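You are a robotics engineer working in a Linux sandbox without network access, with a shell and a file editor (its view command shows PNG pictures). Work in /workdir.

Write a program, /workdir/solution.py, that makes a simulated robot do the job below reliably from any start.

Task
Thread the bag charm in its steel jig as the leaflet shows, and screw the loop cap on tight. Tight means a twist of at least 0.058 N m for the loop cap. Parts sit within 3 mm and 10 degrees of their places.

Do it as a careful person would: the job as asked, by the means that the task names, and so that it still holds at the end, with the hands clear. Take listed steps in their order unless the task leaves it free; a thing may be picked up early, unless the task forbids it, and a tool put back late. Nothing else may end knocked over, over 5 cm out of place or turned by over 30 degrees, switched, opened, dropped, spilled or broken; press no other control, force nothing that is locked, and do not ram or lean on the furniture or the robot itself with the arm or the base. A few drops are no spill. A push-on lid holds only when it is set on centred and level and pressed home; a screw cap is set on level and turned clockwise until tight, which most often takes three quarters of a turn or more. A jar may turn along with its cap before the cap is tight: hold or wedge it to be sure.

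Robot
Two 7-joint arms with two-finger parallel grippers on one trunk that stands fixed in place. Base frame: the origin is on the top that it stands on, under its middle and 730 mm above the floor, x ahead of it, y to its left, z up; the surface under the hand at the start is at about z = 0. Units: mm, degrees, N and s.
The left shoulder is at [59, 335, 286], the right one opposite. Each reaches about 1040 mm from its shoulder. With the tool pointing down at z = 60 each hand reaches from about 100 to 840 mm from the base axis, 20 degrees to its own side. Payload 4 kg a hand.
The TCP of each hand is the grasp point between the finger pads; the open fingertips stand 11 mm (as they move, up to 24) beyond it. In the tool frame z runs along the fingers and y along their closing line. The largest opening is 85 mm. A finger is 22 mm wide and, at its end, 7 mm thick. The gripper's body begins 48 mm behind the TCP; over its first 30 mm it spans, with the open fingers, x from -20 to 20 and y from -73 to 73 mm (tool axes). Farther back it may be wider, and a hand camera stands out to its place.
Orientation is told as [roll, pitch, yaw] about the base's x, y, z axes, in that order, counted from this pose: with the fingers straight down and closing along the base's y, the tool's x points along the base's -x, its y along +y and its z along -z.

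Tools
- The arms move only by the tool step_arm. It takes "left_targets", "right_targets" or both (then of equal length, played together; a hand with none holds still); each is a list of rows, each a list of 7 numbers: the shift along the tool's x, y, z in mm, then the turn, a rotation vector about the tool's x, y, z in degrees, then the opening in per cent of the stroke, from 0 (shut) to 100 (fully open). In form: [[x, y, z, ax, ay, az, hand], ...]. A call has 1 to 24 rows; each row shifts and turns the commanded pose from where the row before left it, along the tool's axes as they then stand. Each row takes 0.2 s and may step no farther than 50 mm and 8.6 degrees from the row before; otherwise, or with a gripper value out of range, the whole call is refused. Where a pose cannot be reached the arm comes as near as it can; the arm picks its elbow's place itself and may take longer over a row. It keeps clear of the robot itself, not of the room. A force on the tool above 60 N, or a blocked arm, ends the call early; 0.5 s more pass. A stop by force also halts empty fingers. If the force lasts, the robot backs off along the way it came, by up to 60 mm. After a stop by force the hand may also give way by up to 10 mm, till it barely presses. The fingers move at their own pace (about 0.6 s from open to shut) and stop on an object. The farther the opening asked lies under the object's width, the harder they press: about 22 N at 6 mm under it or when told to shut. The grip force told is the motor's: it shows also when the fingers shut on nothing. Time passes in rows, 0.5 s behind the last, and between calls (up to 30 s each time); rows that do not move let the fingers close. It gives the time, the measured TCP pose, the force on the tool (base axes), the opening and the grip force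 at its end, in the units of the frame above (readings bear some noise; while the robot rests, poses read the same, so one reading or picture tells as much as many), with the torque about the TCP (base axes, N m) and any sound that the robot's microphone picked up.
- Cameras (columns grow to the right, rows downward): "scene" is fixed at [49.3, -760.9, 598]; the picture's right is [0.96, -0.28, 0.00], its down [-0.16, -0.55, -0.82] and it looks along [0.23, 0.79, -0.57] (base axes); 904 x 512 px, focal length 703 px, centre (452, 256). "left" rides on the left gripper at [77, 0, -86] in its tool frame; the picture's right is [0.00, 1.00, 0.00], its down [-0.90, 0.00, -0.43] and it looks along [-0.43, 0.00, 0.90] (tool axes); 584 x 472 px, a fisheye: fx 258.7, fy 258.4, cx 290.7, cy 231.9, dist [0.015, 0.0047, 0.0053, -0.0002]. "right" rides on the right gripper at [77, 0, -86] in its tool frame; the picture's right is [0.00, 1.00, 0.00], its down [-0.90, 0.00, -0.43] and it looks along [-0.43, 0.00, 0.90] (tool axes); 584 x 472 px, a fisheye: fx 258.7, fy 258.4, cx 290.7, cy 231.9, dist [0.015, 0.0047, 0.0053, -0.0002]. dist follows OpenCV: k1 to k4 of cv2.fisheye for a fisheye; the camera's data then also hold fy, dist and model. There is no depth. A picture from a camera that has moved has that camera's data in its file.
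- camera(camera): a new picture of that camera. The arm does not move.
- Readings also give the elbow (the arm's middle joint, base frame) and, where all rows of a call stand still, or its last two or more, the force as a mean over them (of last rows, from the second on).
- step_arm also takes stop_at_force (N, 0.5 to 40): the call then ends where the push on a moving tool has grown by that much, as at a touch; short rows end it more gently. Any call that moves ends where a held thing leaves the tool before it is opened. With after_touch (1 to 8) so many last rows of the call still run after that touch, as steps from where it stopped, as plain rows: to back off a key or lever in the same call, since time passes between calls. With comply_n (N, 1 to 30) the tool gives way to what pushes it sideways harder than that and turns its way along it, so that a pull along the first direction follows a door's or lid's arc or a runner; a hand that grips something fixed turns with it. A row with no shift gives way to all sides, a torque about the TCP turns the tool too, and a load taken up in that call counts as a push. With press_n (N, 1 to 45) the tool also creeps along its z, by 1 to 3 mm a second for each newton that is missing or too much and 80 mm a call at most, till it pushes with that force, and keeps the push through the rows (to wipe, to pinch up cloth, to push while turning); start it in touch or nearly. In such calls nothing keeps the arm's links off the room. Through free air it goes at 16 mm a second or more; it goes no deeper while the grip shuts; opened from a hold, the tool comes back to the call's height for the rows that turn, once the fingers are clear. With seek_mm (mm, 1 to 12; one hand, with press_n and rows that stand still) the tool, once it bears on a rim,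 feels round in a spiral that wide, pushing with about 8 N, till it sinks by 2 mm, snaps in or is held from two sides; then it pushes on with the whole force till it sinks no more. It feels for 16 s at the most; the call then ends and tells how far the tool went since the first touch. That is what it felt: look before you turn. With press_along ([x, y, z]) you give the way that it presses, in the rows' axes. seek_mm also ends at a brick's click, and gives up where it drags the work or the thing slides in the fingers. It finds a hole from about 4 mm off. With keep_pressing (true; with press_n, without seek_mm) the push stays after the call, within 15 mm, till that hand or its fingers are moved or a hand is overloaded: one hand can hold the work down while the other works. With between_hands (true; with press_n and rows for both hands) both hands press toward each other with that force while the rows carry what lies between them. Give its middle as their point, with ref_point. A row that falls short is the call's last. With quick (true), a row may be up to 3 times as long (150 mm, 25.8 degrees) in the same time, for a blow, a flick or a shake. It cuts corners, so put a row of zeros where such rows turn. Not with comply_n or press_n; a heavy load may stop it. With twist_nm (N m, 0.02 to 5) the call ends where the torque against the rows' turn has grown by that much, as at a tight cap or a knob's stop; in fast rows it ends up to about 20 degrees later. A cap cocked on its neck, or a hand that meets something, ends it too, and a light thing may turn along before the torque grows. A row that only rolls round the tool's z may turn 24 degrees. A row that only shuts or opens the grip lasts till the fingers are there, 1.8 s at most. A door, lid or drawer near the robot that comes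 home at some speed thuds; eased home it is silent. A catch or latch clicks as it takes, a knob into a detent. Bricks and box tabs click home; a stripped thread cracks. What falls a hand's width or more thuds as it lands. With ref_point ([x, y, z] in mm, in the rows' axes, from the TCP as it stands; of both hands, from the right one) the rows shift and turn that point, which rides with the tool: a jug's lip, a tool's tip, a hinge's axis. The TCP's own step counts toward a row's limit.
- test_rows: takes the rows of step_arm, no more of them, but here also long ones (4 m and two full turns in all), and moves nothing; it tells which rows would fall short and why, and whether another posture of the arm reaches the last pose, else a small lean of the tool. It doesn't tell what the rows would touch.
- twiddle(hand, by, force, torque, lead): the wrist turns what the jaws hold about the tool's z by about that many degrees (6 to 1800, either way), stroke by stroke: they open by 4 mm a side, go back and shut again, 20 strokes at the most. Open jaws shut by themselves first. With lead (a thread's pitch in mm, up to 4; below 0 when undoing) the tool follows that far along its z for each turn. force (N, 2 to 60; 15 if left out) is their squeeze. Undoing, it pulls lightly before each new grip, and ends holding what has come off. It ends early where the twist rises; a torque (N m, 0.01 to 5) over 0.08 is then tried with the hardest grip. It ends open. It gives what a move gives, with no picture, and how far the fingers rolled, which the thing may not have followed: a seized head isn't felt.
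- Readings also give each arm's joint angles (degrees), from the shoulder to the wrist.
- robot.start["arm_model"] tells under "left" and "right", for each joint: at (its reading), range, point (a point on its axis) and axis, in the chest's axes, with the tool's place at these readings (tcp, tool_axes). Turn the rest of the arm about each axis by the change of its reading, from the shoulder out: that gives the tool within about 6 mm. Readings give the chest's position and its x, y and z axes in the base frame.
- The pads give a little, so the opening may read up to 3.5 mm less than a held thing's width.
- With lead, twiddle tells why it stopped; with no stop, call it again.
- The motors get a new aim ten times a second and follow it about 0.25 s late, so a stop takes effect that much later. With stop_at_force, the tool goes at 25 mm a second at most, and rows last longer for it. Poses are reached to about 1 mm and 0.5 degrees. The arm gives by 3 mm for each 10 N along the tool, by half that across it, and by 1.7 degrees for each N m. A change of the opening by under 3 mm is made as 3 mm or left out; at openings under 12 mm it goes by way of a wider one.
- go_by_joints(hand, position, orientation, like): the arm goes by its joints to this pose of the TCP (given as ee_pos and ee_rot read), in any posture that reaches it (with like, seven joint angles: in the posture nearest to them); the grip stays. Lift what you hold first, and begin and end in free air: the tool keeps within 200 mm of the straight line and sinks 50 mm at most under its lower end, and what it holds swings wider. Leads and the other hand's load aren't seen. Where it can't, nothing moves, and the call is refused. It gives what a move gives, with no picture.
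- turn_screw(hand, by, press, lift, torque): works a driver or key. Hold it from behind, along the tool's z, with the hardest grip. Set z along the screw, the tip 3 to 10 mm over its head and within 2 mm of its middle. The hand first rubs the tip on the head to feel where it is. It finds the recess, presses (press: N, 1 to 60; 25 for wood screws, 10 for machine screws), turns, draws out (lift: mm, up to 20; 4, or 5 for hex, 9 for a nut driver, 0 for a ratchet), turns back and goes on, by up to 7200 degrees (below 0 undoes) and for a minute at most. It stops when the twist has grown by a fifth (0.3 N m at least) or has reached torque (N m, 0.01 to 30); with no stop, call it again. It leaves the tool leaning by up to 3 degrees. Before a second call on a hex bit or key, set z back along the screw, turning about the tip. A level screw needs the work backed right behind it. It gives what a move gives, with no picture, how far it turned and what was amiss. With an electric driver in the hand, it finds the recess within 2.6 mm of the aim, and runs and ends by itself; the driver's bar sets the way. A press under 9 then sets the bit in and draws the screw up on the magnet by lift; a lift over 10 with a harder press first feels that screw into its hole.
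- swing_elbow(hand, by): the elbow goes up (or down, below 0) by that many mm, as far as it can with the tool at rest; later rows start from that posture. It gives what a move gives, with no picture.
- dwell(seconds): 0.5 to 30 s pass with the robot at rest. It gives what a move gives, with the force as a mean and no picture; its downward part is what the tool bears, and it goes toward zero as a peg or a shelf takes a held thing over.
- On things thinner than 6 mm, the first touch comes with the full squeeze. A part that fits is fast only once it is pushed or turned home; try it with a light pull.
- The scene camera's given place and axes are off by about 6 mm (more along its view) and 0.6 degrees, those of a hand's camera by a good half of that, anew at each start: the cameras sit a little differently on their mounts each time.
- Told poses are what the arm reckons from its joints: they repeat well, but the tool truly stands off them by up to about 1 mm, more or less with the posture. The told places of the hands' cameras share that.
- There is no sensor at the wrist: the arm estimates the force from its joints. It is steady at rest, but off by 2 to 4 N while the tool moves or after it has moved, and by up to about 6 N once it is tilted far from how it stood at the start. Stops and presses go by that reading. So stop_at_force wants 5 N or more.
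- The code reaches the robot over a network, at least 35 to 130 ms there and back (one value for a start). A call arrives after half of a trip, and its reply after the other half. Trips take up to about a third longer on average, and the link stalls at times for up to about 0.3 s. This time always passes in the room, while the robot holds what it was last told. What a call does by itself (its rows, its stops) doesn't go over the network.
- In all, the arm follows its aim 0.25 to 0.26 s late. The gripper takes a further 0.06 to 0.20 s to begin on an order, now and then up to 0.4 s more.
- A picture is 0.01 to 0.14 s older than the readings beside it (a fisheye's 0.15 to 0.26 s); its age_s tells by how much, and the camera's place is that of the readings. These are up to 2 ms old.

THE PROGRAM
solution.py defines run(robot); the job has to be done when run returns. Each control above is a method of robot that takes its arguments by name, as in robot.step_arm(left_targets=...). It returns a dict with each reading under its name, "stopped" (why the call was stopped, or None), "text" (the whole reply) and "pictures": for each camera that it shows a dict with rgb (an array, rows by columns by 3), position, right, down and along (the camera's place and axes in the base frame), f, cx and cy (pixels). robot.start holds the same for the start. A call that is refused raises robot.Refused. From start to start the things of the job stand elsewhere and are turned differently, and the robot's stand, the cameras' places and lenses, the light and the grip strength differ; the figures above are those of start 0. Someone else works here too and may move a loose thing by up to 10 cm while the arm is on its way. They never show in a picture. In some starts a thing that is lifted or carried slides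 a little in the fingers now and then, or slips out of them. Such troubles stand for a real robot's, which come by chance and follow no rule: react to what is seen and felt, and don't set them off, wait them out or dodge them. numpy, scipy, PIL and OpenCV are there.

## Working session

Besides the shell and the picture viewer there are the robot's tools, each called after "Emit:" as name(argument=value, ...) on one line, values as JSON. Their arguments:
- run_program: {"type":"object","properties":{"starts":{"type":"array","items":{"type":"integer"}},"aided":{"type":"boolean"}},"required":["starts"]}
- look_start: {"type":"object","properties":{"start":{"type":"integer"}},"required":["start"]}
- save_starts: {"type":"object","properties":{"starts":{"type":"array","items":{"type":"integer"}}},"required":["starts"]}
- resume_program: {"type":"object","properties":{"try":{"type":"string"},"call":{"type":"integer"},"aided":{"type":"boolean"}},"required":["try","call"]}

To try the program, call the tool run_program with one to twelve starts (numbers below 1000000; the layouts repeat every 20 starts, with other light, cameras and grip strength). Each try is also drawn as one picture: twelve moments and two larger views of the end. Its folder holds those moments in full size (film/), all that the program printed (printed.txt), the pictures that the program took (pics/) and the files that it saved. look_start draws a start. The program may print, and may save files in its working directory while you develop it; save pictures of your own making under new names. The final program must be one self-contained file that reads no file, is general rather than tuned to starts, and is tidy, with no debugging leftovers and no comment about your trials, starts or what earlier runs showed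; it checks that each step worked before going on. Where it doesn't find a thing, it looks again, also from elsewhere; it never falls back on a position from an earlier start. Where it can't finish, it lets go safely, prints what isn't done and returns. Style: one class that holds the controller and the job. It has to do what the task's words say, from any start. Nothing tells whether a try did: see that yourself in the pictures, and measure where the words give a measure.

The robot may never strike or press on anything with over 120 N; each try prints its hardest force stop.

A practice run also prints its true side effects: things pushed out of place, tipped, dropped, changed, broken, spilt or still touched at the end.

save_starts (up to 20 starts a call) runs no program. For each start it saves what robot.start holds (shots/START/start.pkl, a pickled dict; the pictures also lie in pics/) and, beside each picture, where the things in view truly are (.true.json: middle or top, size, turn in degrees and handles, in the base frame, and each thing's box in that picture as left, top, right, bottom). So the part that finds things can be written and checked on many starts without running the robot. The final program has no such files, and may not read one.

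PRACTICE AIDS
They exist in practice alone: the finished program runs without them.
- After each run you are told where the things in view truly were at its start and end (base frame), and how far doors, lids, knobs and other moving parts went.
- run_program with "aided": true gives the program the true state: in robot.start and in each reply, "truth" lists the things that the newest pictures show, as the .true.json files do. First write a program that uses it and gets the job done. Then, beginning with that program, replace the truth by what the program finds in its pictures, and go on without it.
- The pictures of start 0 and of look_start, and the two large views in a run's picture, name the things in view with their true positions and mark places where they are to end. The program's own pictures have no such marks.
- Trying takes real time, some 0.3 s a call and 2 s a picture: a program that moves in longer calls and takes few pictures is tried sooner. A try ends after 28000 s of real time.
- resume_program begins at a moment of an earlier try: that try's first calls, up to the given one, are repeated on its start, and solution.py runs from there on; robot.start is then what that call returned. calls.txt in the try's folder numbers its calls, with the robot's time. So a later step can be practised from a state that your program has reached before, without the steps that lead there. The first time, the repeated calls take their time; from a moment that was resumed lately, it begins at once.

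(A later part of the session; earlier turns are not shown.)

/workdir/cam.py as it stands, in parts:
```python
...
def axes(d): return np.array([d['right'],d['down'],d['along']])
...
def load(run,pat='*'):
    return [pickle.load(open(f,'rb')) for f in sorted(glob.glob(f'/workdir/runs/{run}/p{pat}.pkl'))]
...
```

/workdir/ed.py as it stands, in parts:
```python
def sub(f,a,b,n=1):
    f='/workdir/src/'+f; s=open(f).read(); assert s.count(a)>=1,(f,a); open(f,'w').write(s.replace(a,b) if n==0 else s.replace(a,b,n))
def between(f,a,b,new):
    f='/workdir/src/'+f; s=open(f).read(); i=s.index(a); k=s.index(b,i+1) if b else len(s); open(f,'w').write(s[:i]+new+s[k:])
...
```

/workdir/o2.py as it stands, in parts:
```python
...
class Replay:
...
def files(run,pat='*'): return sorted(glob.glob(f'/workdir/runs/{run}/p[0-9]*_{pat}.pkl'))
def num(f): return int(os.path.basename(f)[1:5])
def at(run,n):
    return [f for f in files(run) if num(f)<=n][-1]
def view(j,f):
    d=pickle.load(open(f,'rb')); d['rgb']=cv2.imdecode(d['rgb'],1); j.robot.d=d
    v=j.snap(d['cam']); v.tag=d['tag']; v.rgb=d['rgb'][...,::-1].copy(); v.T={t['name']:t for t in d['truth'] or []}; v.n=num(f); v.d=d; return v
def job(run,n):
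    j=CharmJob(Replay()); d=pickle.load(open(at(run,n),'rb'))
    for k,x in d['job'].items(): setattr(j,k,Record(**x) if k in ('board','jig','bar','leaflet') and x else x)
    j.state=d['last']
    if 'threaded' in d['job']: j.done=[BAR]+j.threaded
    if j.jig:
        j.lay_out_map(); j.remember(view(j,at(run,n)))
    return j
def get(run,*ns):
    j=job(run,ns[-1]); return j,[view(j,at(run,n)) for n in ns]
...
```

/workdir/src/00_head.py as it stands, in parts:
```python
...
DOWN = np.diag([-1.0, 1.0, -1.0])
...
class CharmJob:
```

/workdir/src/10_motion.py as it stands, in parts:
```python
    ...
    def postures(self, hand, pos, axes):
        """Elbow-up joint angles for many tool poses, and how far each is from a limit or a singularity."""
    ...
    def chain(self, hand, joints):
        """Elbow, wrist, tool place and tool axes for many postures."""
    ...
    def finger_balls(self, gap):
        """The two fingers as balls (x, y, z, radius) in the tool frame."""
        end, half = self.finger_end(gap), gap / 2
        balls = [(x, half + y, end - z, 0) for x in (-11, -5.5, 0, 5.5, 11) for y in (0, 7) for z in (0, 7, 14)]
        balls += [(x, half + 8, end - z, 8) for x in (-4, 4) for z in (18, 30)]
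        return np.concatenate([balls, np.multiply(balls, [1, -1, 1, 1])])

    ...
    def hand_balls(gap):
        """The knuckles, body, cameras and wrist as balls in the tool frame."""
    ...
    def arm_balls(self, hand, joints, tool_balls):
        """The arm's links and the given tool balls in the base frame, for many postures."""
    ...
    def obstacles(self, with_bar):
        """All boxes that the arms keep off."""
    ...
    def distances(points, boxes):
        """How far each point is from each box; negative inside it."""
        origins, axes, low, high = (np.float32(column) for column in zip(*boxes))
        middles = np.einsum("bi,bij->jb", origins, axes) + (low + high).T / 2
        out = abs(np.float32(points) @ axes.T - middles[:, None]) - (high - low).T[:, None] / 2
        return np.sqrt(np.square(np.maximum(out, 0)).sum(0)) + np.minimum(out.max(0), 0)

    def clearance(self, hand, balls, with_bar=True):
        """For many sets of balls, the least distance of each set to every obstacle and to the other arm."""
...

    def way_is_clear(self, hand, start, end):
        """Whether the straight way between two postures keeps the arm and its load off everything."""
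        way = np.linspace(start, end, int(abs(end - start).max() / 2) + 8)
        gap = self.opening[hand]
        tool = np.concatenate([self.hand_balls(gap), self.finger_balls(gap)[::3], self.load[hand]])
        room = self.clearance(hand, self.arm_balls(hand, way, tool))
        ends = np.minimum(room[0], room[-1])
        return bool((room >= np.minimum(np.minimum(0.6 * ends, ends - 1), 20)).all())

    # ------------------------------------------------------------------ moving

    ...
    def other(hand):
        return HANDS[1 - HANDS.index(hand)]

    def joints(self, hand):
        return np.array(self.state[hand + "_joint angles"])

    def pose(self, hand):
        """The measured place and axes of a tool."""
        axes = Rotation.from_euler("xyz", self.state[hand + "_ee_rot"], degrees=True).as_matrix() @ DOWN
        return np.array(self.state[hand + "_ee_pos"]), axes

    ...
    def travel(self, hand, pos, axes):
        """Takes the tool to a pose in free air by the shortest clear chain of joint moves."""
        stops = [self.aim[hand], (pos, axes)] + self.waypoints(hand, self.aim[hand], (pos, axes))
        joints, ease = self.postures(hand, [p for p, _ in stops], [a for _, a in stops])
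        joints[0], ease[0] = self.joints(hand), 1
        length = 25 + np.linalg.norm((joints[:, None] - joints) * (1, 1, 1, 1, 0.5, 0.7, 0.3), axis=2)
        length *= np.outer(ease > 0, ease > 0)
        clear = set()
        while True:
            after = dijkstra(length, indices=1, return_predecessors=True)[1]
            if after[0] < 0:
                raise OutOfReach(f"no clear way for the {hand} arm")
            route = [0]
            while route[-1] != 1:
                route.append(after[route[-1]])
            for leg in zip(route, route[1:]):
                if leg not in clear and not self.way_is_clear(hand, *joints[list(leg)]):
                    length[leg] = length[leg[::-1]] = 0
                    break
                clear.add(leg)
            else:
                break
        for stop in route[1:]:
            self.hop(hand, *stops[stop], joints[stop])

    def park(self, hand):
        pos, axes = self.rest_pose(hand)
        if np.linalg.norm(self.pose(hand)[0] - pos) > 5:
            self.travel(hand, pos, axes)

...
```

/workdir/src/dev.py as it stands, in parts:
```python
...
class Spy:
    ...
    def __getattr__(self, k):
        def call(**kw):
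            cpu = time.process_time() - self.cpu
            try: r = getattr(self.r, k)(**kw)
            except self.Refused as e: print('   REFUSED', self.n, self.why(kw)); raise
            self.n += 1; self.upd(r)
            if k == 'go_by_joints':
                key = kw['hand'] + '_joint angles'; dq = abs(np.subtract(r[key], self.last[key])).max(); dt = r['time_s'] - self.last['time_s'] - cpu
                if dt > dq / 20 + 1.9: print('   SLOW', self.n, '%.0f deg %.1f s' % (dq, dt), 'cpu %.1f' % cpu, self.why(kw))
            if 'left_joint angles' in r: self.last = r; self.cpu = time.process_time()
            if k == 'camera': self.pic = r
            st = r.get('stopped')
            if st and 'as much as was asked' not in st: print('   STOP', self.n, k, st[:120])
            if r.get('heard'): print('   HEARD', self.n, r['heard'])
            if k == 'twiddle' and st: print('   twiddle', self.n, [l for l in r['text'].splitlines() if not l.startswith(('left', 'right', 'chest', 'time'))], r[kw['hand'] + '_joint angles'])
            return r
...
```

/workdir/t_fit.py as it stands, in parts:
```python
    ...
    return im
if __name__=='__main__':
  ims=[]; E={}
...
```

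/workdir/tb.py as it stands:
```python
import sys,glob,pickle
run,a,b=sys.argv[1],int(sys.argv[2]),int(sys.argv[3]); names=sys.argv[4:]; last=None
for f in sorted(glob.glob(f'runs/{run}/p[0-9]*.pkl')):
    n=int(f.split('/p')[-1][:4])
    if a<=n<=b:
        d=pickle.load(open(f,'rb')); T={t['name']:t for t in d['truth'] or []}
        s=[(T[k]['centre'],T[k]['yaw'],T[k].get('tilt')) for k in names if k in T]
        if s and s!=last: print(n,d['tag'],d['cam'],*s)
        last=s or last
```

```bash
cd /workdir && cat > kn.py <<'E'
from o2 import *
def replay(run,n0,n1,park=None):
    j,(v,)=get(run,n0); v2=view(j,at(run,n1)); j.state=dict(v.d['last'])
    h=v2.hand; j.opening=dict(v2.d['job']['opening'])
    print('jig',j.jig.pos,'done',j.done, 'hand',h, 'goal joints',np.round(v2.d['last'][h+'_joint angles']))
    def hop(hand,pos,axes,joints,splits=3):
        q0=j.joints(hand); way=np.linspace(q0,joints,200); g=j.opening[hand]
        tool=np.concatenate([j.hand_balls(g),j.finger_balls(g)])
        B=j.arm_balls(hand,way,tool)
        d=j.distances(B[...,:3].reshape(-1,3),j.obstacles(True)[-2:]).min(1).reshape(B.shape[:2])-B[...,3]
        i,k=np.unravel_index(d.argmin(),d.shape)
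        _,_,P,A=j.chain(hand,way)
        print(hand,q0.round(),'->',joints.round(),'max %.0f deg %.1fs'%(abs(joints-q0).max(),abs(joints-q0).max()/20),'min bar dist %.1f at %d ball %d'%(d.min(),i,k-7),B[i,k],'tcp',P[i],'from',P[0],'to',P[-1],'sag %.0f'%(min(P[0,2],P[-1,2])-P[:,2].min()),'bow %.0f'%np.linalg.norm(P-np.linspace(P[0],P[-1],200),axis=1).max())
        j.state[hand+'_joint angles']=joints; j.state[hand+'_ee_pos']=pos; j.state[hand+'_ee_rot']=Rotation.from_matrix(axes@DOWN).as_euler('xyz',degrees=True); j.aim[hand]=(pos,axes)
    j.hop=hop
    j.park(j.other(h))
    j.travel(h,*v2.d['job']['aim'][h])
    return j,v,v2
if __name__=='__main__':
    replay('026_start26',184,190)
    replay('026_start37',231,236)
E
python3 kn.py; python3 tb.py runs/026_start26 170 200 "beading jig" "charm bar"; grep -n -E '^(17|18|19)[0-9] ' runs/026_start26/log.txt | cut -c1-220
```

```text
jig [235.73  40.3    0.  ] done ['charm bar', 'wooden bead', 'aluminium cube', 'copper cube'] hand left goal joints [ 74.  31.   2. 128. -12.  37.  93.]
right [ 24.  27.  -0. 129. -29.  28. -36.] -> [  1.  -3.  -0.  72.   0. 100.  -1.] max 72 deg 3.6s min bar dist 150.5 at 0 ball 5 [357.12 -96.89 100.69  20.  ] tcp [ 315.58 -138.05   70.42] from [ 315.58 -138.05   70.42] to [ 390. -325.  510.] sag 0 bow 99
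left [ -3.  -2.  -3.  72.  -0. 100.  -0.] -> [ 59.  27.   0. 118.  -3.  51.  98.] max 98 deg 4.9s min bar dist -9.4 at 197 ball 7 [227.95  26.3  156.41  24.  ] tcp [197.27  77.91 108.83] from [390.77 325.48 510.53] to [193.21  78.94 105.84] sag 0 bow 110
left [ 59.  27.   0. 118.  -3.  51.  98.] -> [ 73.  31.   0. 128. -11.  37.  91.] max 14 deg 0.7s min bar dist -8.4 at 0 ball 7 [222.79  26.49 153.2   24.  ] tcp [193.21  78.94 105.84] from [193.21  78.94 105.84] to [103.21  78.94  55.84] sag 0 bow 6
jig [285.97  40.33   0.  ] done ['charm bar', 'wooden bead', 'aluminium cube', 'copper cube', 'brass cube'] hand left goal joints [  70.   30.    1.  122.   10.   32. -130.]
left [ 86.  29.  -2. 139.  82.  23. 110.] -> [  57.   27.    0.  112.   10.   44. -116.] max 227 deg 11.3s min bar dist -12.5 at 194 ball 85 [281.5   44.57 108.55   8.  ] tcp [302.19  28.39 113.54] from [195.11  20.7   65.13] to [302.59  25.81 115.44] sag 0 bow 37
left [  57.   27.    0.  112.   10.   44. -116.] -> [  69.   30.    0.  122.   11.   32. -131.] max 15 deg 0.7s min bar dist -12.6 at 7 ball 87 [281.55  44.68 109.22   8.  ] tcp [299.45  25.28 113.48] from [302.59  25.81 115.44] to [212.59  25.81  65.44] sag 0 bow 4
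36:173 390   shows seated True col 0.80 [235.9  40.6  94. ] m 1.48 tilt 0 yaw 0 err [-0.1 -0.4  0. ] T yaw 0 tilt 0
37:173 390 == brass cube
38:184 414   fit brass cube [178, 181, 184] [ 321.3 -136.2   16. ] m 1.18 tilt 92 yaw -158 err [ 243.3 -221.2    9. ] T yaw -148 tilt 0
39:184 414   fit loop cap [178, 181, 184] [ 321.3 -134.3   16. ] m 2.23 tilt 90 yaw 31 err [ 0.4 -0.4 -0. ] T yaw 31 tilt 90
40:184 414   shows locate True col 0.88 
41:197 441   fit brass cube [190, 194, 197] [77.7 84.5  7. ] m 1.71 tilt 0 yaw 122 err [-0.3 -0.5  0. ] T yaw -148 tilt 0
42:197 441   fit loop cap [190, 194, 197] [77.6 86.7  7. ] m 1.22 tilt 0 yaw 95 err [-246.4  225.7   -9. ] T yaw 31 tilt 90
43:197 441   shows locate True col 0.77 
44:197 441   plan 9.8 left seat [-7.1  0.  20.1] z [-0.7 -0.4 -0.6] gap 30.0 0.2s
45:199 455   plan 1.7 right seat [-7.   0.  18.5] z [ 0.  0. -1.] gap 30.0 0.3s
```

```bash
cd /workdir && grep -h -E 'SLOW|REFUSED' runs/026_*/log.txt runs/024_*/log.txt runs/025_*/log.txt | cut -c1-220
```

```text
   REFUSED 336 stand 153 column 366 79 other 344 left [ 28.  36.  -1. 129. -20.  43. -11.] [ 14.  44.   0.  98. -42.  87. 152.]
   SLOW 307 112 deg 8.7 s cpu 0.1 stand 179 column 155 79 other 68 left [ 22.  45.  -1.  98. -20.  62. -25.] [  66.   48.    0.   77.   44.   98. -138.]
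   SLOW 206 98 deg 7.0 s cpu 0.0 stand 80 column 152 79 other 138 left [ 51.  62.  -5.  72. -32.  78. 142.] [ 82.  15.   0. 132.  66.  50.  45.]
   SLOW 394 54 deg 4.7 s cpu 0.1 stand 296 column 444 79 other 404 left [ 19.  36.  -2. 124. -90.  22. -42.] [ 10.  28.   0. 121. -53.  42.  13.]
   SLOW 821 127 deg 8.9 s cpu 0.0 stand 157 column 79 141 other 46 right [  67.   71.   -0.   35.   18.  115. -155.] [ 36.  40.   0.  89. -24.  89. -27.]
   REFUSED 441 stand 231 column -1 558 other 469 right [ 10.  -3.   9.  72.   0. 100.  -1.] [ -38.   45.    0.  137.   -9.   49. -138.]
   REFUSED 442 stand 258 column -1 558 other 534 right [-13.  21.   6. 105.  -5.  75. -69.] [ -38.   45.    0.  137.   -9.   49. -138.]
   REFUSED 443 stand 258 column -1 558 other 586 right [ -26.   33.    3.  121.   -7.   62. -103.] [ -38.   45.    0.  137.   -9.   49. -138.]
   REFUSED 444 stand 258 column -1 558 other 616 right [ -32.   39.    2.  129.   -8.   55. -120.] [ -38.   45.    0.  137.   -9.   49. -138.]
   REFUSED 634 stand 231 column -2 557 other 470 right [ 10.  -3.   8.  72.   1. 100.  -1.] [ -38.   44.    0.  138.   -9.   48. -137.]
   REFUSED 635 stand 257 column -2 557 other 535 right [-13.  20.   6. 105.  -5.  74. -68.] [ -38.   44.    0.  138.   -9.   48. -137.]
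   REFUSED 636 stand 257 column -2 557 other 586 right [ -26.   32.    2.  122.   -7.   61. -103.] [ -38.   44.    0.  138.   -9.   48. -137.]
   REFUSED 637 stand 257 column -2 557 other 616 right [ -32.   38.    2.  130.   -8.   55. -120.] [ -38.   44.    0.  138.   -9.   48. -137.]
   REFUSED 681 stand 28 column -43 280 other 306 right [ 23.  29.   1. 134. -24.  52. -94.] [106.  25.   0. 144.   4.  46. -93.]
   REFUSED 682 stand 28 column -43 280 other 307 right [ 63.  27.  -1. 139.  -9.  48. -94.] [106.  25.   0. 144.   4.  46. -93.]
   REFUSED 682 stand 72 column -29 280 other 307 right [ 63.  27.  -1. 139.  -9.  48. -94.] [ 85.  26.  -0. 142.  -3.  47. -94.]
   REFUSED 682 stand 114 column -14 287 other 314 right [ 63.  27.  -1. 139.  -9.  48. -94.] [ 74.  27.  -1. 141.  -6.  48. -94.]
   REFUSED 762 stand 231 column -1 557 other 469 right [  9.  -3.   8.  72.   0. 100.  -1.] [ -38.   44.    0.  137.   -9.   49. -137.]
   REFUSED 763 stand 257 column -1 557 other 533 right [-13.  20.   7. 105.  -5.  74. -68.] [ -38.   44.    0.  137.   -9.   49. -137.]
   REFUSED 764 stand 257 column -1 557 other 586 right [ -26.   32.    2.  121.   -6.   61. -104.] [ -38.   44.    0.  137.   -9.   49. -137.]
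   REFUSED 765 stand 257 column -1 557 other 616 right [ -32.   38.    1.  130.   -8.   55. -120.] [ -38.   44.    0.  137.   -9.   49. -137.]
   REFUSED 304 stand 113 column 143 79 other 187 left [  54.   50.   -1.  107. -123.   28.  -27.] [ 37.  28.   0. 109. -38.  75. 144.]
   SLOW 305 85 deg 8.7 s cpu 0.0 stand 190 column 143 79 other 194 left [  54.   50.   -1.  107. -123.   28.  -27.] [ 45.  39.  -1. 108. -80.  51.  58.]
   SLOW 407 123 deg 8.4 s cpu 0.0 stand 150 column 112 73 other 62 left [ 36.  10.  -0. 125. -18.  71. -26.] [  69.   58.    0.   63.   31.  110. -150.]
   REFUSED 497 stand 220 column 79 342 other 349 right [ 20.  53.  -2. 101. -47.  64.  64.] [  1.  -3.  -0.  72.   0. 100.  -1.]
   SLOW 139 53 deg 4.6 s cpu 0.0 stand 214 column 313 79 other 231 left [ 16.  51.  -1. 102. -11.  71.  -9.] [ 35.  45.   0.  78. -24.  95. 151.]
   SLOW 412 97 deg 6.9 s cpu 0.0 stand 134 column 79 40 other 86 right [74. 38. -0. 86.  0. 56. 45.] [ 46.  70.   0.  67. -51.  84. 142.]
   SLOW 440 93 deg 6.8 s cpu 0.0 stand 12 column 79 103 other 142 right [ 55.  45.  -0.  91. -41.  49. -67.] [  96.   37.    0.  115.   39.   80. -160.]
   SLOW 139 158 deg 10.1 s [291.  196.2  51.2] [305.    6.4 188.7]
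   REFUSED 286 go_by_joints it found no way there; nothing moved
   SLOW 315 29 deg 3.4 s [173.1 125.5 210.2] [182.8  -0.2 135. ]
   SLOW 148 98 deg 7.0 s [ 197.1 -149.3   51.1] [316.9  55.2 210. ]
   REFUSED 327 go_by_joints it found no way there; nothing moved
   REFUSED 379 go_by_joints it found no way there; nothing moved
```

```bash
cd /workdir && cat src/21_fit.py; cat ed.py mk.sh rep.py
```

```text
    # ------------------------------------------------------------------ outlines of things

    @staticmethod
    def strokes(points, faces=(0, 0), radius=0.0, dark=0.0, weight=1.0):
        """Rows (middle, direction, two face normals, radius, dark inside) for an edge through the points."""
        points = np.asarray(points, float)
        rows = np.zeros((len(points) - 1, 14))
        rows[:, :3], rows[:, 3:6] = (points[1:] + points[:-1]) / 2, np.diff(points, axis=0) * weight
        rows[:, 6:9], rows[:, 9:12] = faces
        rows[:, 12:] = radius, dark
        return rows

    @staticmethod
    def circle(radius, z, count=16):
        return turn(Z, np.linspace(0, 360, count + 1)) @ (radius, 0, z)

    @staticmethod
    def turned(rows, axes):
        return np.column_stack([(rows[:, :12].reshape(-1, 4, 3) @ axes.T).reshape(-1, 12), rows[:, 12:]])

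    def tube(self, points, radius, **options):
        return np.concatenate([self.strokes(points[::way], radius=radius, **options) for way in (1, -1)])

    def rim(self, radius, z, face, slope=0.0, **options):
        """A round edge between a face (None for the mantle) and a surface that leans by the slope."""
        rows = self.strokes(self.circle(radius, z, 20), **options)
        outward = unit(rows[:, :3] * (1, 1, 0))
        rows[:, 6:9], rows[:, 9:12] = outward if face is None else face, unit(outward + slope * Z)
        return rows

    def box(self, half, low, high, step, **options):
        rows = []
        corners = np.array([(1, -1, 0), (1, 1, 0), (-1, 1, 0), (-1, -1, 0)]) * (*half, 0)
        for first, last in zip(corners, np.roll(corners, -1, 0)):
            along = unit(last - first)
            edges = ((first + high * Z, last + high * Z, Z), (first + low * Z, last + low * Z, -Z),
                     (last + low * Z, last + high * Z, along))
            for start, end, face in edges[:3 if high > low else 1]:
                points = np.linspace(start, end, int(np.linalg.norm(end - start) / step) + 2)
                rows.append(self.strokes(points, (np.cross(along, Z), face), **options))
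        return np.concatenate(rows)

    def outline(self, name):
        """The edges that a thing can show, in its own frame, with z along its hole."""
        if name == "jig":
            return np.concatenate([self.box((30, 40), BOARD[2], PLATE_TOP, 12),
                                   self.box((9.5, 19.5), PLATE_TOP, JIG_TOP, 8),
                                   self.box((2.1, 11.7), JIG_TOP, JIG_TOP, 5)])
        if name == "rod":
            bare = np.outer(np.linspace(self.filled() + 1, BAR_LENGTH, 20), Z)
            below = self.rim(6, COLLAR_TOP, Z)
            if self.done[1:]:
                below = self.outline(self.done[-1])
                below[:, 2] += self.filled() - PARTS[self.done[-1]].height / 2
                below[:, 3:6] /= 4
            return np.concatenate([self.tube(bare, 1.6), self.rim(1.6, BAR_LENGTH, Z), below])
        if name == BAR:
            side = np.array([(0, 0, 0), (0, 4, 0), (0, 8, 0), (0, 11, 3), (0, 11, 9), (0, 11, 15), (0, 11, 21), (0, 7, 25)])
            rows = np.concatenate([self.outline("rod"), self.strokes(side), self.strokes(side * (1, -1, 1)),
                                   self.tube(np.outer((27, 31, 35), Z), 6)])
            rows[:, 2] -= BAR_LENGTH / 2
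            return rows
        part = PARTS[name]
        radius, top = part.width / 2, part.height / 2
        hole = self.strokes(self.circle(2.7, top - 0.3, 12), (Z, Z), dark=1, weight=1.5)
        rows = [self.turned(hole, DOWN)] + [hole] * (part.shape != "cap")
        if part.shape == "ball":
            spokes = Rotation.create_group("I").apply(unit((1, 0.3, 0.1)))
            rows += [self.strokes([-spoke / 2, spoke / 2], radius=radius) for spoke in spokes]
        elif part.shape == "disc":
            rows.append(self.tube(np.outer(np.linspace(-3, 3, 3), Z), radius))
            for end in (1, -1):
                rows += [self.rim(radius, end * (top - 2), None, end), self.rim(radius - 2, end * top, end * Z, end)]
        elif part.shape == "cube":
            rows.append(self.box((radius, radius), -top, top, 4))
            for line in LETTERS[part.letter]:
                drawn = self.tube([(radius, *point) for point in line], 0.7, faces=(X, X), dark=1)
                rows += [self.turned(drawn, axes) for axes in turn(Z, np.arange(0, 360, 90.0))]
        else:
            rows += [self.tube(np.outer(np.linspace(-6, 4, 5), Z), radius), self.rim(radius - 0.3, 5, Z),
                     self.rim(radius - 0.3, -top, -Z), self.tube(self.circle(5, 0)[:, [0, 2, 1]] + 11.5 * Z, 1.2)]
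        return np.concatenate(rows)

    def evidence(self, outline, view, pos, axes, reach=0.6, behind_fingers=True):
        """For many poses, how plainly a picture shows each edge of an outline, and how much each counts."""
        sight = unit(np.einsum("hi,hij->hj", view.eye - pos - axes @ outline[:, :3].mean(0), axes))
        across = np.cross(outline[:, 3:6], sight[:, None])
        length = np.sqrt(np.einsum("hni,hni->hn", across, across)) + 1e-9
        facing = np.maximum(sight @ outline[:, 6:9].T, sight @ outline[:, 9:12].T)
        weight = length * np.clip(1.8 * facing + ~outline[:, 6:9].any(1), 0, 1)
        tones = []
        for side in (-reach, reach):
            points = outline[:, :3] + across * ((outline[:, 12] + side) / length)[..., None]
            pixels = self.project(view, pos[:, None] + points @ np.swapaxes(axes, 1, 2))
            tones.append(self.sample(view.tones, pixels))
        step = (tones[1] - tones[0]) * np.float32([1, 2, 2])
        contrast = np.where(outline[:, 13] > 0, step[..., 0], np.sqrt(np.einsum("hni,hni->hn", step, step)) - 0.04)
        if behind_fingers:
            weight = weight * self.sample(view.clear, pixels)
        return np.arcsinh(contrast / 0.1), weight

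    def match(self, outline, views, pos, axes, reach=0.6, **options):
        """For many poses, how well the pictures bear out an outline."""
        total = count = 0
        for view in views:
            shown, weight = self.evidence(outline, view, pos, axes, reach, **options)
            total, count = total + (shown * weight).sum(1), count + weight.sum(1)
        return total / (count + 10)

    def search(self, score, pos, axes, shifts, turns, rounds=10, scale=1.0):
        """The best pose near the given ones: rounds of ever smaller random shifts and turns (as rows)."""
        pos, axes = np.reshape(pos, (-1, 3)), np.reshape(axes, (-1, 3, 3))
        for index in range(rounds):
            marks = np.concatenate([score(pos[i:i + 300], axes[i:i + 300], 0.5 + 0.7 * scale)
                                    for i in range(0, len(pos), 300)])
            kept = np.argsort(-marks)[:max(40 >> index, 3)]
            if index == rounds - 1:
                return Record(pos=pos[kept[0]], axes=axes[kept[0]], mark=marks[kept[0]])
            picks = np.resize(kept, max(600 >> index, 150))
            steps = scale * self.random.normal(size=(len(picks), len(shifts) + len(turns)))
            steps *= (self.random.random(steps.shape) < 0.45) & (np.arange(len(picks)) >= len(kept))[:, None]
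            pos = pos[picks] + steps[:, :len(shifts)] @ shifts
            axes = turn(steps[:, len(shifts):] @ turns, 1.0) @ axes[picks]
            scale *= 0.75

    @staticmethod
    def ways_up(part):
        """The axes with which a part can rest on a level floor, but for its yaw."""
        lying = list(turn(X, 90.0) @ turn(Z, np.arange(0, 360, 30.0)))
        return np.array({"cube": Rotation.create_group("O").as_matrix(), "ball": [np.eye(3), DOWN], "bar": lying[3::6] * 5 + [np.eye(3)],
                         "disc": [np.eye(3), DOWN] * 12 + lying, "cap": [np.eye(3), lying[0]] * 4 + lying}[part.shape])

    @staticmethod
    def bulk(name, thing):
        return thing.pos + PARTS[name].bulk * thing.axes[..., 2]

    @staticmethod
    def spine(name):
        """Points along a part's axis, in its own frame, that lie near all of it."""
        reach = max(PARTS[name].height / 2 - 8, 0)
        return np.outer(np.linspace(-reach, reach, int(reach / 7) + 1), Z)

    def fit_part(self, name, views, near):
        """The pose of a loose part whose bulk lies near a place."""
        part, outline, count = PARTS[name], self.outline(name), 12000 if name == BAR else 3000
        ways_up, lowest = self.ways_up(part), min(part.width, part.height) / 2

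        def score(pos, axes, reach):
            up = abs(axes[:, 2])
            level = {"cube": up.max(1), "ball": up[:, 2], "disc": up[:, 2]}.get(
                part.shape, np.maximum(up[:, 2], np.hypot(up[:, 0], up[:, 1])))
            skew = np.minimum(np.arccos(np.minimum(level, 1)), 0.15) * (name != BAR)
            sunk = np.maximum(self.floor(pos) + lowest - 1 - pos[:, 2], 0)
            return self.match(outline, views, pos, axes, reach) - 0.5 * skew - 0.1 * sunk

        pos = near + self.random.normal(size=(count, 3)) * 2.5
        axes = turn(Z, self.random.uniform(0, 360, count)) @ self.random.choice(ways_up, count)
        leaning = np.arange(count) % 4 == 0
        pos[:, 2] = self.floor(pos) + max(lowest, 5) + leaning * self.random.uniform(0, 6, count)
        swing = 120 / max(part.width, part.height)
        axes = turn(self.random.normal(size=(count, 3)) * (10 + 2.5 * swing) * leaning[:, None], 1.0) @ axes
        found = self.search(score, pos - part.bulk * axes[:, :, 2], axes, np.eye(3), np.eye(3) * (1 + swing), rounds=6)
        others = {"cube": found.axes @ ways_up}.get(part.shape, found.axes @ turn(Z, np.arange(0, 180, 10.0)))
        if part.shape in ("ball", "disc"):
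            others = Rotation.random(1500, random_state=self.random).as_matrix()
        places = found.pos + np.outer(np.arange(-21, 22, 1.5) if name == BAR else 0, found.axes[:, 2])
        pos, axes = zip(*product(places, [found.axes, *others, np.eye(3)]))
        found = self.search(score, pos, axes, np.eye(3), found.axes.T * [[1 + swing], [1 + swing], [10]], scale=0.5)
        upright = abs(found.axes[2, 2])
        resting = self.floor(found.pos) + (part.height if upright > 0.9 else part.width) / 2
        if abs(found.pos[2] - resting) < 2 and (upright > 0.99 or upright < 0.1) and name != BAR:
            found.pos[2] = resting
        return found

    def refit(self, name, views, guess, shifts, turns, count=600, **options):
        """The pose that the pictures show near a guess; shifts and turns (as rows) are its usual errors."""
        outline, shifts, turns = self.outline(name), np.array(shifts), np.array(turns)
        per_shift, per_turn = np.linalg.pinv(shifts), np.linalg.pinv(turns)

        def score(pos, axes, reach):
            spin = np.degrees(np.cross(guess.axes.T, np.swapaxes(axes, 1, 2)).sum(1) / 2)
            error = np.hstack([(pos - guess.pos) @ per_shift, spin @ per_turn])
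            return self.match(outline, views, pos, axes, reach, **options) - 0.03 * np.log1p(error ** 2).sum(1)

        pos = guess.pos + 2 * self.random.normal(size=(count, len(shifts))) @ shifts
        axes = turn(2 * self.random.normal(size=(count, len(turns))) @ turns, 1.0) @ guess.axes
        return self.search(score, pos, axes, shifts, turns, rounds=9, scale=0.8)

def sub(f,a,b,n=1):
    f='/workdir/src/'+f; s=open(f).read(); assert s.count(a)>=1,(f,a); open(f,'w').write(s.replace(a,b) if n==0 else s.replace(a,b,n))
def between(f,a,b,new):
    f='/workdir/src/'+f; s=open(f).read(); i=s.index(a); k=s.index(b,i+1) if b else len(s); open(f,'w').write(s[:i]+new+s[k:])
H,M,S,F,D,P,J='00_head.py','10_motion.py','20_sight.py','21_fit.py','22_find.py','30_plan.py','40_job.py'
cd /workdir; cat src/[0-4]*.py src/dev.py > solution.py; python3 -m py_compile solution.py
import sys,re,glob
def c(l):
    l=re.sub(r'\[ +','[',l); l=re.sub(' +',' ',l); return l.replace('array(','').replace('. ',' ').replace('.]',']').replace(' ]',']').replace('; the commanded pose is now the measured one','').rstrip()
for d in sorted(glob.glob(f'runs/{sys.argv[1]}*'),key=lambda d:int(d.split('start')[1])):
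    L=open(d+'/log.txt').read().splitlines(); print('#',d[5:],c(L[-1]),'OK' if L[-2].startswith('The charm') else 'FAIL'); last=None; n=0
    for l in L[:-1]:
        keep=not re.match(r'\d+ \d+ ',l) and 'twiddle' not in l and 'STOP' not in l or 'SETDOWN' in l or 'NUDGE' in l or ('pecks' in l and l.count('[')>2) or 'shows seated False' in l
        if keep and not l.startswith(('  File','    ','The charm')):
            l=c(l)
            if 'pecks' in l: l=l[:l.index('pecks')]+'pecks x%d last %s'%(l.count('['),l[l.rindex('['):])
            if l!=last and n<int(sys.argv[2] if sys.argv[2:] else 12): print('   ',l[:190]); n+=1
            last=l
```

```bash
cd /workdir && grep -n -v -E '  (fit|shows|bar tip)' runs/026_start28/log.txt | cut -c1-200 | sed -n 30,110p
```

```text
52:227 500   held [-0.2  0.  17.9] -> [-0.3 -0.  17.8] turn [-0.  -0.1 -0. ] m 1.97 true [-1.  -0.2 17.8] T yaw 90 tilt 0
53:229 507   pecks [ -0.1  -0.2 -10.7]
55:235 525 == pink bead
58:247 549   plan 3.8 left seat [ 7.2  0.  22.2] z [-0.3  0.4 -0.9] gap 36.0 0.7s
59:248 558   plan 0.0 right seat [ 0.   0.  20.5] z [ 0.  0. -1.] gap 36.0 0.9s
60:253 566   hover [195.5 256.8   5. ] m 1.61 tilt 0 yaw -79 err [-0.5 -0.2  0. ] T yaw -108 tilt 0
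62:265 585   held [ 0.1  0.  19.9] -> [-0.2 -0.  19.7] turn [-0.   0.6  0. ] m 2.26 true [ 1.   0.1 19.8] T yaw 142 tilt 0
63:267 592   pecks [ -0.1  -0.3 -11. ]
65:273 610 == teal bead
68:284 634   plan 3.5 left seat [ 5.3  0.  20.3] z [-0.5  0.2 -0.9] gap 33.0 0.7s
69:286 647   plan 0.0 right seat [ 0.  0. 18.] z [ 0. -0. -1.] gap 33.0 0.8s
70:290 654   hover [124.3 159.1  16.5] m 2.30 tilt 0 yaw -174 err [-0.7  0.1 -0.5] T yaw 103 tilt 0
72:302 669   held [ 0.2 -0.  17.7] -> [-0.2  0.  17.4] turn [ 0.4 -0.4 -0.2] m 2.42 true [ 0.9 -0.4 17.6] T yaw 87 tilt 0
73:304 676   pecks [  0.2  -0.1 -11.6]
75:310 692 == loop cap
79:325 725   plan inf 0.2s
80:327 733   plan 18.7 left seat [-1.6  0.  19.6] z [-0.  -0.1 -1. ] gap 30.0 0.2s
81:332 741   hover [  66.7 -167.2    7. ] m 1.85 tilt 90 yaw -18 err [ 0.9  0.1 -0. ] T yaw -19 tilt 90
82:343 762   SETDOWN (array([  44., -170.,    7.]), 'T yaw 90 tilt 90') [ 0.1 -0.  -1. ]
86:359 806   plan 15.2 right seat [ 7.1  0.  20.1] z [-0.7  0.  -0.7] gap 30.0 0.1s
87:360 813   plan 6.3 left seat [-7.1  0.  20.1] z [-0.8  0.  -0.6] gap 30.0 0.2s
88:364 824   hover [  38.7 -169.1    7. ] m 1.83 tilt 90 yaw -90 err [0.7 0.9 0. ] T yaw 90 tilt 90
89:   STOP 369 go_by_joints stopped (left hand): the held thing left the tool; the commanded pose is now the measured one
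90:   HEARD 369 thud
91:369 833   pecks
92:loop cap: the left arm was stopped on its way (stopped (left hand): the held thing left the tool; the commanded pose is now the measured one)
96:411 939   plan inf 0.2s
97:412 946   plan inf 0.2s
98:loop cap: there is no room for the fingers
99:   REFUSED 441 stand 231 column -1 558 other 469 right [ 10.  -3.   9.  72.   0. 100.  -1.] [ -38.   45.    0.  137.   -9.   49. -138.]
100:   REFUSED 442 stand 258 column -1 558 other 534 right [-13.  21.   6. 105.  -5.  75. -69.] [ -38.   45.    0.  137.   -9.   49. -138.]
101:   REFUSED 443 stand 258 column -1 558 other 586 right [ -26.   33.    3.  121.   -7.   62. -103.] [ -38.   45.    0.  137.   -9.   49. -138.]
102:   REFUSED 444 stand 258 column -1 558 other 616 right [ -32.   39.    2.  129.   -8.   55. -120.] [ -38.   45.    0.  137.   -9.   49. -138.]
106:451 1046   plan inf 0.2s
107:452 1053   plan inf 0.2s
108:loop cap: there is no room for the fingers
112:488 1147   plan inf 0.2s
113:489 1153   plan inf 0.2s
114:loop cap: there is no room for the fingers
118:528 1249   plan inf 0.2s
119:531 1263   plan inf 0.2s
120:loop cap: there is no room for the fingers
124:567 1357   plan inf 0.2s
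125:568 1363   plan inf 0.2s
126:loop cap: there is no room for the fingers
130:604 1457   plan inf 0.2s
131:605 1463   plan inf 0.2s
132:loop cap: there is no room for the fingers
133:   REFUSED 634 stand 231 column -2 557 other 470 right [ 10.  -3.   8.  72.   1. 100.  -1.] [ -38.   44.    0.  138.   -9.   48. -137.]
134:   REFUSED 635 stand 257 column -2 557 other 535 right [-13.  20.   6. 105.  -5.  74. -68.] [ -38.   44.    0.  138.   -9.   48. -137.]
135:   REFUSED 636 stand 257 column -2 557 other 586 right [ -26.   32.    2.  122.   -7.   61. -103.] [ -38.   44.    0.  138.   -9.   48. -137.]
136:   REFUSED 637 stand 257 column -2 557 other 616 right [ -32.   38.    2.  130.   -8.   55. -120.] [ -38.   44.    0.  138.   -9.   48. -137.]
140:644 1563   plan inf 0.2s
141:645 1570   plan inf 0.2s
142:loop cap: there is no room for the fingers
143:   REFUSED 681 stand 28 column -43 280 other 306 right [ 23.  29.   1. 134. -24.  52. -94.] [106.  25.   0. 144.   4.  46. -93.]
144:   REFUSED 682 stand 28 column -43 280 other 307 right [ 63.  27.  -1. 139.  -9.  48. -94.] [106.  25.   0. 144.   4.  46. -93.]
145:   REFUSED 682 stand 72 column -29 280 other 307 right [ 63.  27.  -1. 139.  -9.  48. -94.] [ 85.  26.  -0. 142.  -3.  47. -94.]
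146:   REFUSED 682 stand 114 column -14 287 other 314 right [ 63.  27.  -1. 139.  -9.  48. -94.] [ 74.  27.  -1. 141.  -6.  48. -94.]
156:733 1798   plan inf 0.2s
157:734 1805   plan inf 0.2s
158:loop cap: there is no room for the fingers
159:   REFUSED 762 stand 231 column -1 557 other 469 right [  9.  -3.   8.  72.   0. 100.  -1.] [ -38.   44.    0.  137.   -9.   49. -137.]
160:   REFUSED 763 stand 257 column -1 557 other 533 right [-13.  20.   7. 105.  -5.  74. -68.] [ -38.   44.    0.  137.   -9.   49. -137.]
161:   REFUSED 764 stand 257 column -1 557 other 586 right [ -26.   32.    2.  121.   -6.   61. -104.] [ -38.   44.    0.  137.   -9.   49. -137.]
162:   REFUSED 765 stand 257 column -1 557 other 616 right [ -32.   38.    1.  130.   -8.   55. -120.] [ -38.   44.    0.  137.   -9.   49. -137.]
166:772 1906   plan inf 0.2s
167:773 1913   plan inf 0.2s
168:loop cap: there is no room for the fingers
172:808 2008   plan inf 0.2s
173:809 2015   plan inf 0.2s
174:loop cap: there is no room for the fingers
178:847 2113   plan inf 0.2s
179:850 2126   plan inf 0.2s
180:loop cap: there is no room for the fingers
184:888 2224   plan inf 0.1s
185:891 2237   plan inf 0.2s
186:loop cap: there is no room for the fingers
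190:929 2337   plan inf 0.1s
191:931 2345   plan inf 0.2s
192:loop cap: there is no room for the fingers
```

```bash
cd /workdir && grep -n -E '  (fit|shows)' runs/026_start28/log.txt | cut -c1-200 | sed -n '/ 9[0-9][0-9] /p' | head; python3 - <<'E'
from o2 import *
run='026_start28'
print([os.path.basename(f) for f in files(run) if 395<num(f)<415])
fs=[f for f in files(run) if 400<num(f)<412]
j=job(run,411); vs=[view(j,f) for f in fs]
im=np.hstack([v.rgb for v in vs][-3:]); cv2.imwrite('/tmp/a.png',im)
E
```

```text
93:411 939   fit loop cap [404, 407, 411] [  74.1 -276.     7. ] m 1.14 tilt 90 yaw 21 err [-0.   0.6  0. ] T yaw -161 tilt 90
94:411 939   fit brass cube [404, 407, 411] [  76.3 -275.8    7. ] m 0.62 tilt 90 yaw -63 err [-110.7 -316.8 -101. ] T yaw 90 tilt 0
95:411 939   shows locate True col 0.49 
['p0399_look_around.pkl', 'p0404_look_closely.pkl', 'p0407_look_closely.pkl', 'p0411_look_closely.pkl']
```

View /tmp/a.png

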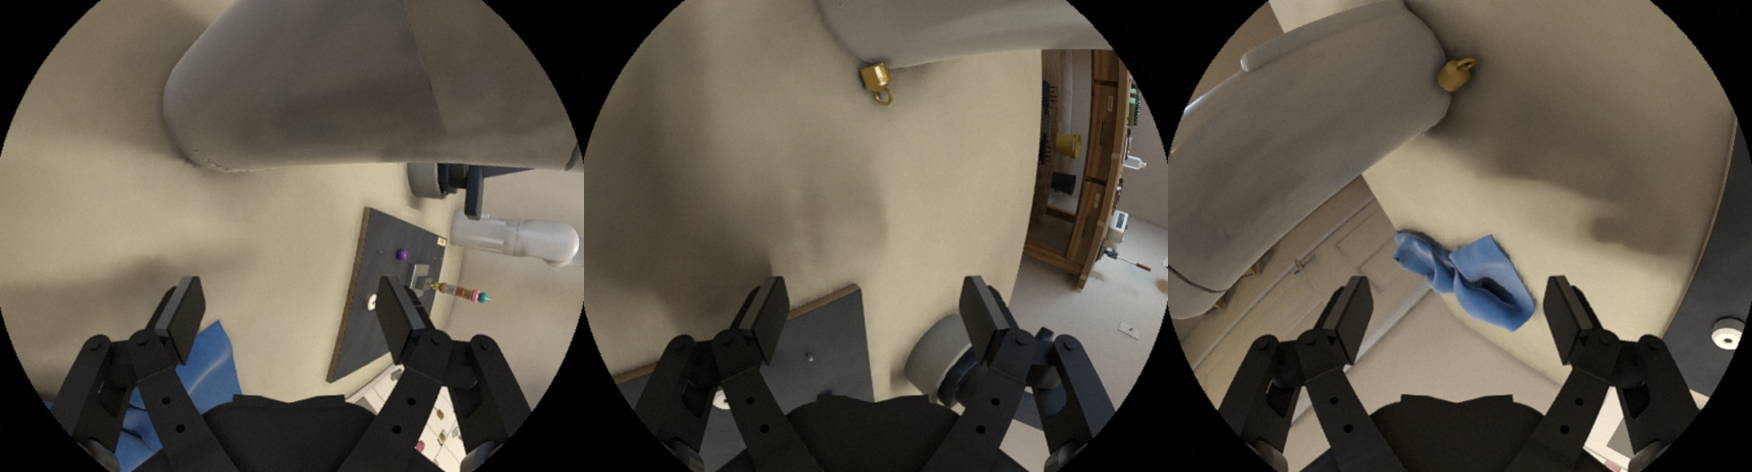

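```bash
cd /workdir && cp -r src src_026 && python3 - <<'E'
from ed import *
between(M,'    def way_is_clear','    # ------------------------------------------------------------------ moving','''    def room_at(self, hand, joints):
        """The clearances of an arm and its load, for many postures."""
        gap = self.opening[hand]
        tool = np.concatenate([self.hand_balls(gap), self.finger_balls(gap)[::3], self.load[hand]])
        return self.clearance(hand, self.arm_balls(hand, joints, tool))

    def way_is_clear(self, hand, start, end):
        """Whether the straight way between two postures keeps about as far off everything as its ends do."""
        room = self.room_at(hand, np.linspace(start, end, int(abs(end - start).max()) + 8))
        ends = np.minimum(room[0], room[-1])
        return bool((room >= np.minimum(np.minimum(0.6 * ends, ends - 1), 20)).all())

''')
sub(M,'''        joints[0], ease[0] = self.joints(hand), 1
        length = 25 + np.linalg.norm((joints[:, None] - joints) * (1, 1, 1, 1, 0.5, 0.7, 0.3), axis=2)
        length *= np.outer(ease > 0, ease > 0)
''','''        joints[0], ease[0] = self.joints(hand), 1
        room, usable = self.room_at(hand, joints), ease > 0
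        usable[2:] &= (room[2:] > np.clip(room[:2].min(0), 3, 20)).all(1)
        length = 25 + np.linalg.norm((joints[:, None] - joints) * (1, 1, 1, 1, 0.5, 0.7, 0.3), axis=2)
        length *= np.outer(usable, usable)
''')
E
python3 kn.py
```

```text
jig [235.73  40.3    0.  ] done ['charm bar', 'wooden bead', 'aluminium cube', 'copper cube'] hand left goal joints [ 74.  31.   2. 128. -12.  37.  93.]
right [ 24.  27.  -0. 129. -29.  28. -36.] -> [  1.  -3.  -0.  72.   0. 100.  -1.] max 72 deg 3.6s min bar dist 150.5 at 0 ball 5 [357.12 -96.89 100.69  20.  ] tcp [ 315.58 -138.05   70.42] from [ 315.58 -138.05   70.42] to [ 390. -325.  510.] sag 0 bow 99
left [ -3.  -2.  -3.  72.  -0. 100.  -0.] -> [ 73.  18.   0. 122.  -8.  56.  87.] max 87 deg 4.4s min bar dist 30.7 at 167 ball 58 [216.87  36.9  174.3    0.  ] tcp [175.03  58.66 195.9 ] from [390.77 325.48 510.53] to [103.21  78.94 150.  ] sag 0 bow 124
left [ 73.  18.   0. 122.  -8.  56.  87.] -> [ 73.  31.   0. 128. -11.  37.  91.] max 19 deg 0.9s min bar dist 49.0 at 199 ball 20 [163.48  75.34 158.21  28.  ] tcp [103.21  78.94  55.84] from [103.21  78.94 150.  ] to [103.21  78.94  55.84] sag 0 bow 4
jig [285.97  40.33   0.  ] done ['charm bar', 'wooden bead', 'aluminium cube', 'copper cube', 'brass cube'] hand left goal joints [  70.   30.    1.  122.   10.   32. -130.]
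left [ 86.  29.  -2. 139.  82.  23. 110.] -> [ 91.  19.   0. 138.  58.  28. 132.] max 24 deg 1.2s min bar dist 40.0 at 0 ball 0 [217.89  20.97 103.25  20.  ] tcp [195.11  20.7   65.13] from [195.11  20.7   65.13] to [174.77  27.82 110.54] sag 0 bow 4
left [ 91.  19.   0. 138.  58.  28. 132.] -> [  69.   27.    0.  121.   10.   37. -130.] max 262 deg 13.1s min bar dist 25.4 at 120 ball 5 [234.63  43.91 131.44  20.  ] tcp [207.43  37.95  96.84] from [174.77  27.82 110.54] to [212.59  25.81  90.  ] sag 0 bow 16
left [  69.   27.    0.  121.   10.   37. -130.] -> [  69.   30.    0.  122.   11.   32. -131.] max 5 deg 0.2s min bar dist 28.1 at 100 ball 0 [239.46   1.28 103.44  20.  ] tcp [212.8   25.65  77.61] from [212.59  25.81  90.  ] to [212.59  25.81  65.44] sag 0 bow 0
```

```bash
cd /workdir && cat > ways.py <<'E'
from o2 import *
import collections
rng=np.random.default_rng(0); tot=collections.Counter(); worst=[]
for run in sorted(os.path.basename(d) for d in glob.glob('runs/022_*')+glob.glob('runs/026_*')):
    fs=files(run); ds=[]
    for f in fs:
        d=pickle.load(open(f,'rb')); d.pop('rgb'); d['n']=num(f); ds.append(d)
    ds=[d for d in ds if d['job']['jig']][:90]
    j=CharmJob(Replay())
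    for a,b in zip(ds,ds[1:]):
        if b['tag'] in('spin_cap','twist_cap'): continue
        for k,x in b['job'].items(): setattr(j,k,Record(**x) if k in ('board','jig','bar','leaflet') and x else x)
        j.state=dict(a['last']); j.aim=dict(a['job']['aim']); j.opening=dict(b['job']['opening']); h=b['cam']
        def hop(hand,pos,axes,joints,splits=3):
            r=j.room_at(hand,np.linspace(j.joints(hand),joints,100)); bar=r[:,-5:-3].min(1) if j.bar else np.array([99]); tot['hops']+=1
            worst.append((bar.min(),min(bar[0],bar[-1]),run,b['n'],b['tag']))
            j.state[hand+'_joint angles']=joints; j.state[hand+'_ee_pos']=pos; j.state[hand+'_ee_rot']=Rotation.from_matrix(axes@DOWN).as_euler('xyz',degrees=True); j.aim[hand]=(pos,axes)
        j.hop=hop
        try:
            j.park(j.other(h)); j.travel(h,*b['job']['aim'][h]); tot['ok']+=1
        except OutOfReach as e: tot['no']+=1; print(run,a['n'],a['tag'],b['n'],b['tag'],e,a['job']['aim'][a['cam']][0],b['job']['aim'][h][0])
print(tot)
for w in sorted(worst)[:15]: print(w)
E
time python3 ways.py
```

```text
Counter({'hops': 2292, 'ok': 1473})
(np.float64(-1.9921798706054688), np.float64(-1.9921798706054688), '022_start7', 218, 'pick')
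(np.float64(5.8734283447265625), np.float64(5.960540771484375), '022_start14', 478, 'sight_bar')
(np.float64(6.452911376953125), np.float64(6.49725341796875), '022_start16', 411, 'sight_bar')
(np.float64(6.493438720703125), np.float64(6.5592498779296875), '022_start1', 406, 'sight_bar')
(np.float64(6.6193695068359375), np.float64(6.7144317626953125), '022_start7', 384, 'sight_bar')
(np.float64(6.89825439453125), np.float64(6.94818115234375), '022_start19', 408, 'sight_bar')
(np.float64(7.039936542510986), np.float64(7.143463134765625), '022_start18', 377, 'sight_bar')
(np.float64(7.081268310546875), np.float64(7.37786865234375), '022_start4', 357, 'sight_bar')
(np.float64(7.531368255615234), np.float64(7.688201904296875), '022_start17', 433, 'sight_bar')
(np.float64(7.602081298828125), np.float64(7.780181884765625), '022_start5', 431, 'sight_bar')
(np.float64(7.684024810791016), np.float64(9.721649169921875), '026_start32', 119, 'sight_bar')
(np.float64(8.935302734375), np.float64(8.96441650390625), '026_start29', 365, 'sight_bar')
(np.float64(9.173583984375), np.float64(9.22454833984375), '026_start33', 498, 'sight_bar')
(np.float64(9.396976470947266), np.float64(13.776756286621094), '022_start14', 153, 'pick')
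(np.float64(9.62216567993164), np.float64(11.540836334228516), '026_start32', 111, 'pick')
real	1m6.237s
user	1m48.069s
sys	0m3.409s
```

```bash
cd /workdir && python3 - <<'E'
from o2 import *
run='022_start7'
fs=[f for f in files(run) if 205<num(f)<=218]; print(fs)
for f in fs[-2:]:
    j=job(run,num(f)); v=view(j,f); h=v.hand
    for g in (85,36,30,20,3):
        j.opening[h]=g; print(num(f),h,g,j.room_at(h,j.joints(h))[0][-5:-3],j.pose(h)[0],j.jig.pos)
E
```

```text
['/workdir/runs/022_start7/p0209_look_closely.pkl', '/workdir/runs/022_start7/p0213_look_closely.pkl', '/workdir/runs/022_start7/p0218_pick.pkl']
213 left 85 [41.6  23.72] [176.3  55.  127.2] [186.12  42.17   0.  ]
213 left 36 [15.69  0.59] [176.3  55.  127.2] [186.12  42.17   0.  ]
213 left 30 [12.67 -1.99] [176.3  55.  127.2] [186.12  42.17   0.  ]
213 left 20 [ 7.72 -5.92] [176.3  55.  127.2] [186.12  42.17   0.  ]
213 left 3 [  2.08 -10.09] [176.3  55.  127.2] [186.12  42.17   0.  ]
218 left 85 [17.07 11.  ] [123.1  44.2  65.6] [186.12  42.17   0.  ]
218 left 36 [14.36 11.  ] [123.1  44.2  65.6] [186.12  42.17   0.  ]
218 left 30 [14.23 11.  ] [123.1  44.2  65.6] [186.12  42.17   0.  ]
218 left 20 [14.59 11.  ] [123.1  44.2  65.6] [186.12  42.17   0.  ]
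218 left 3 [16.8 11. ] [123.1  44.2  65.6] [186.12  42.17   0.  ]
```

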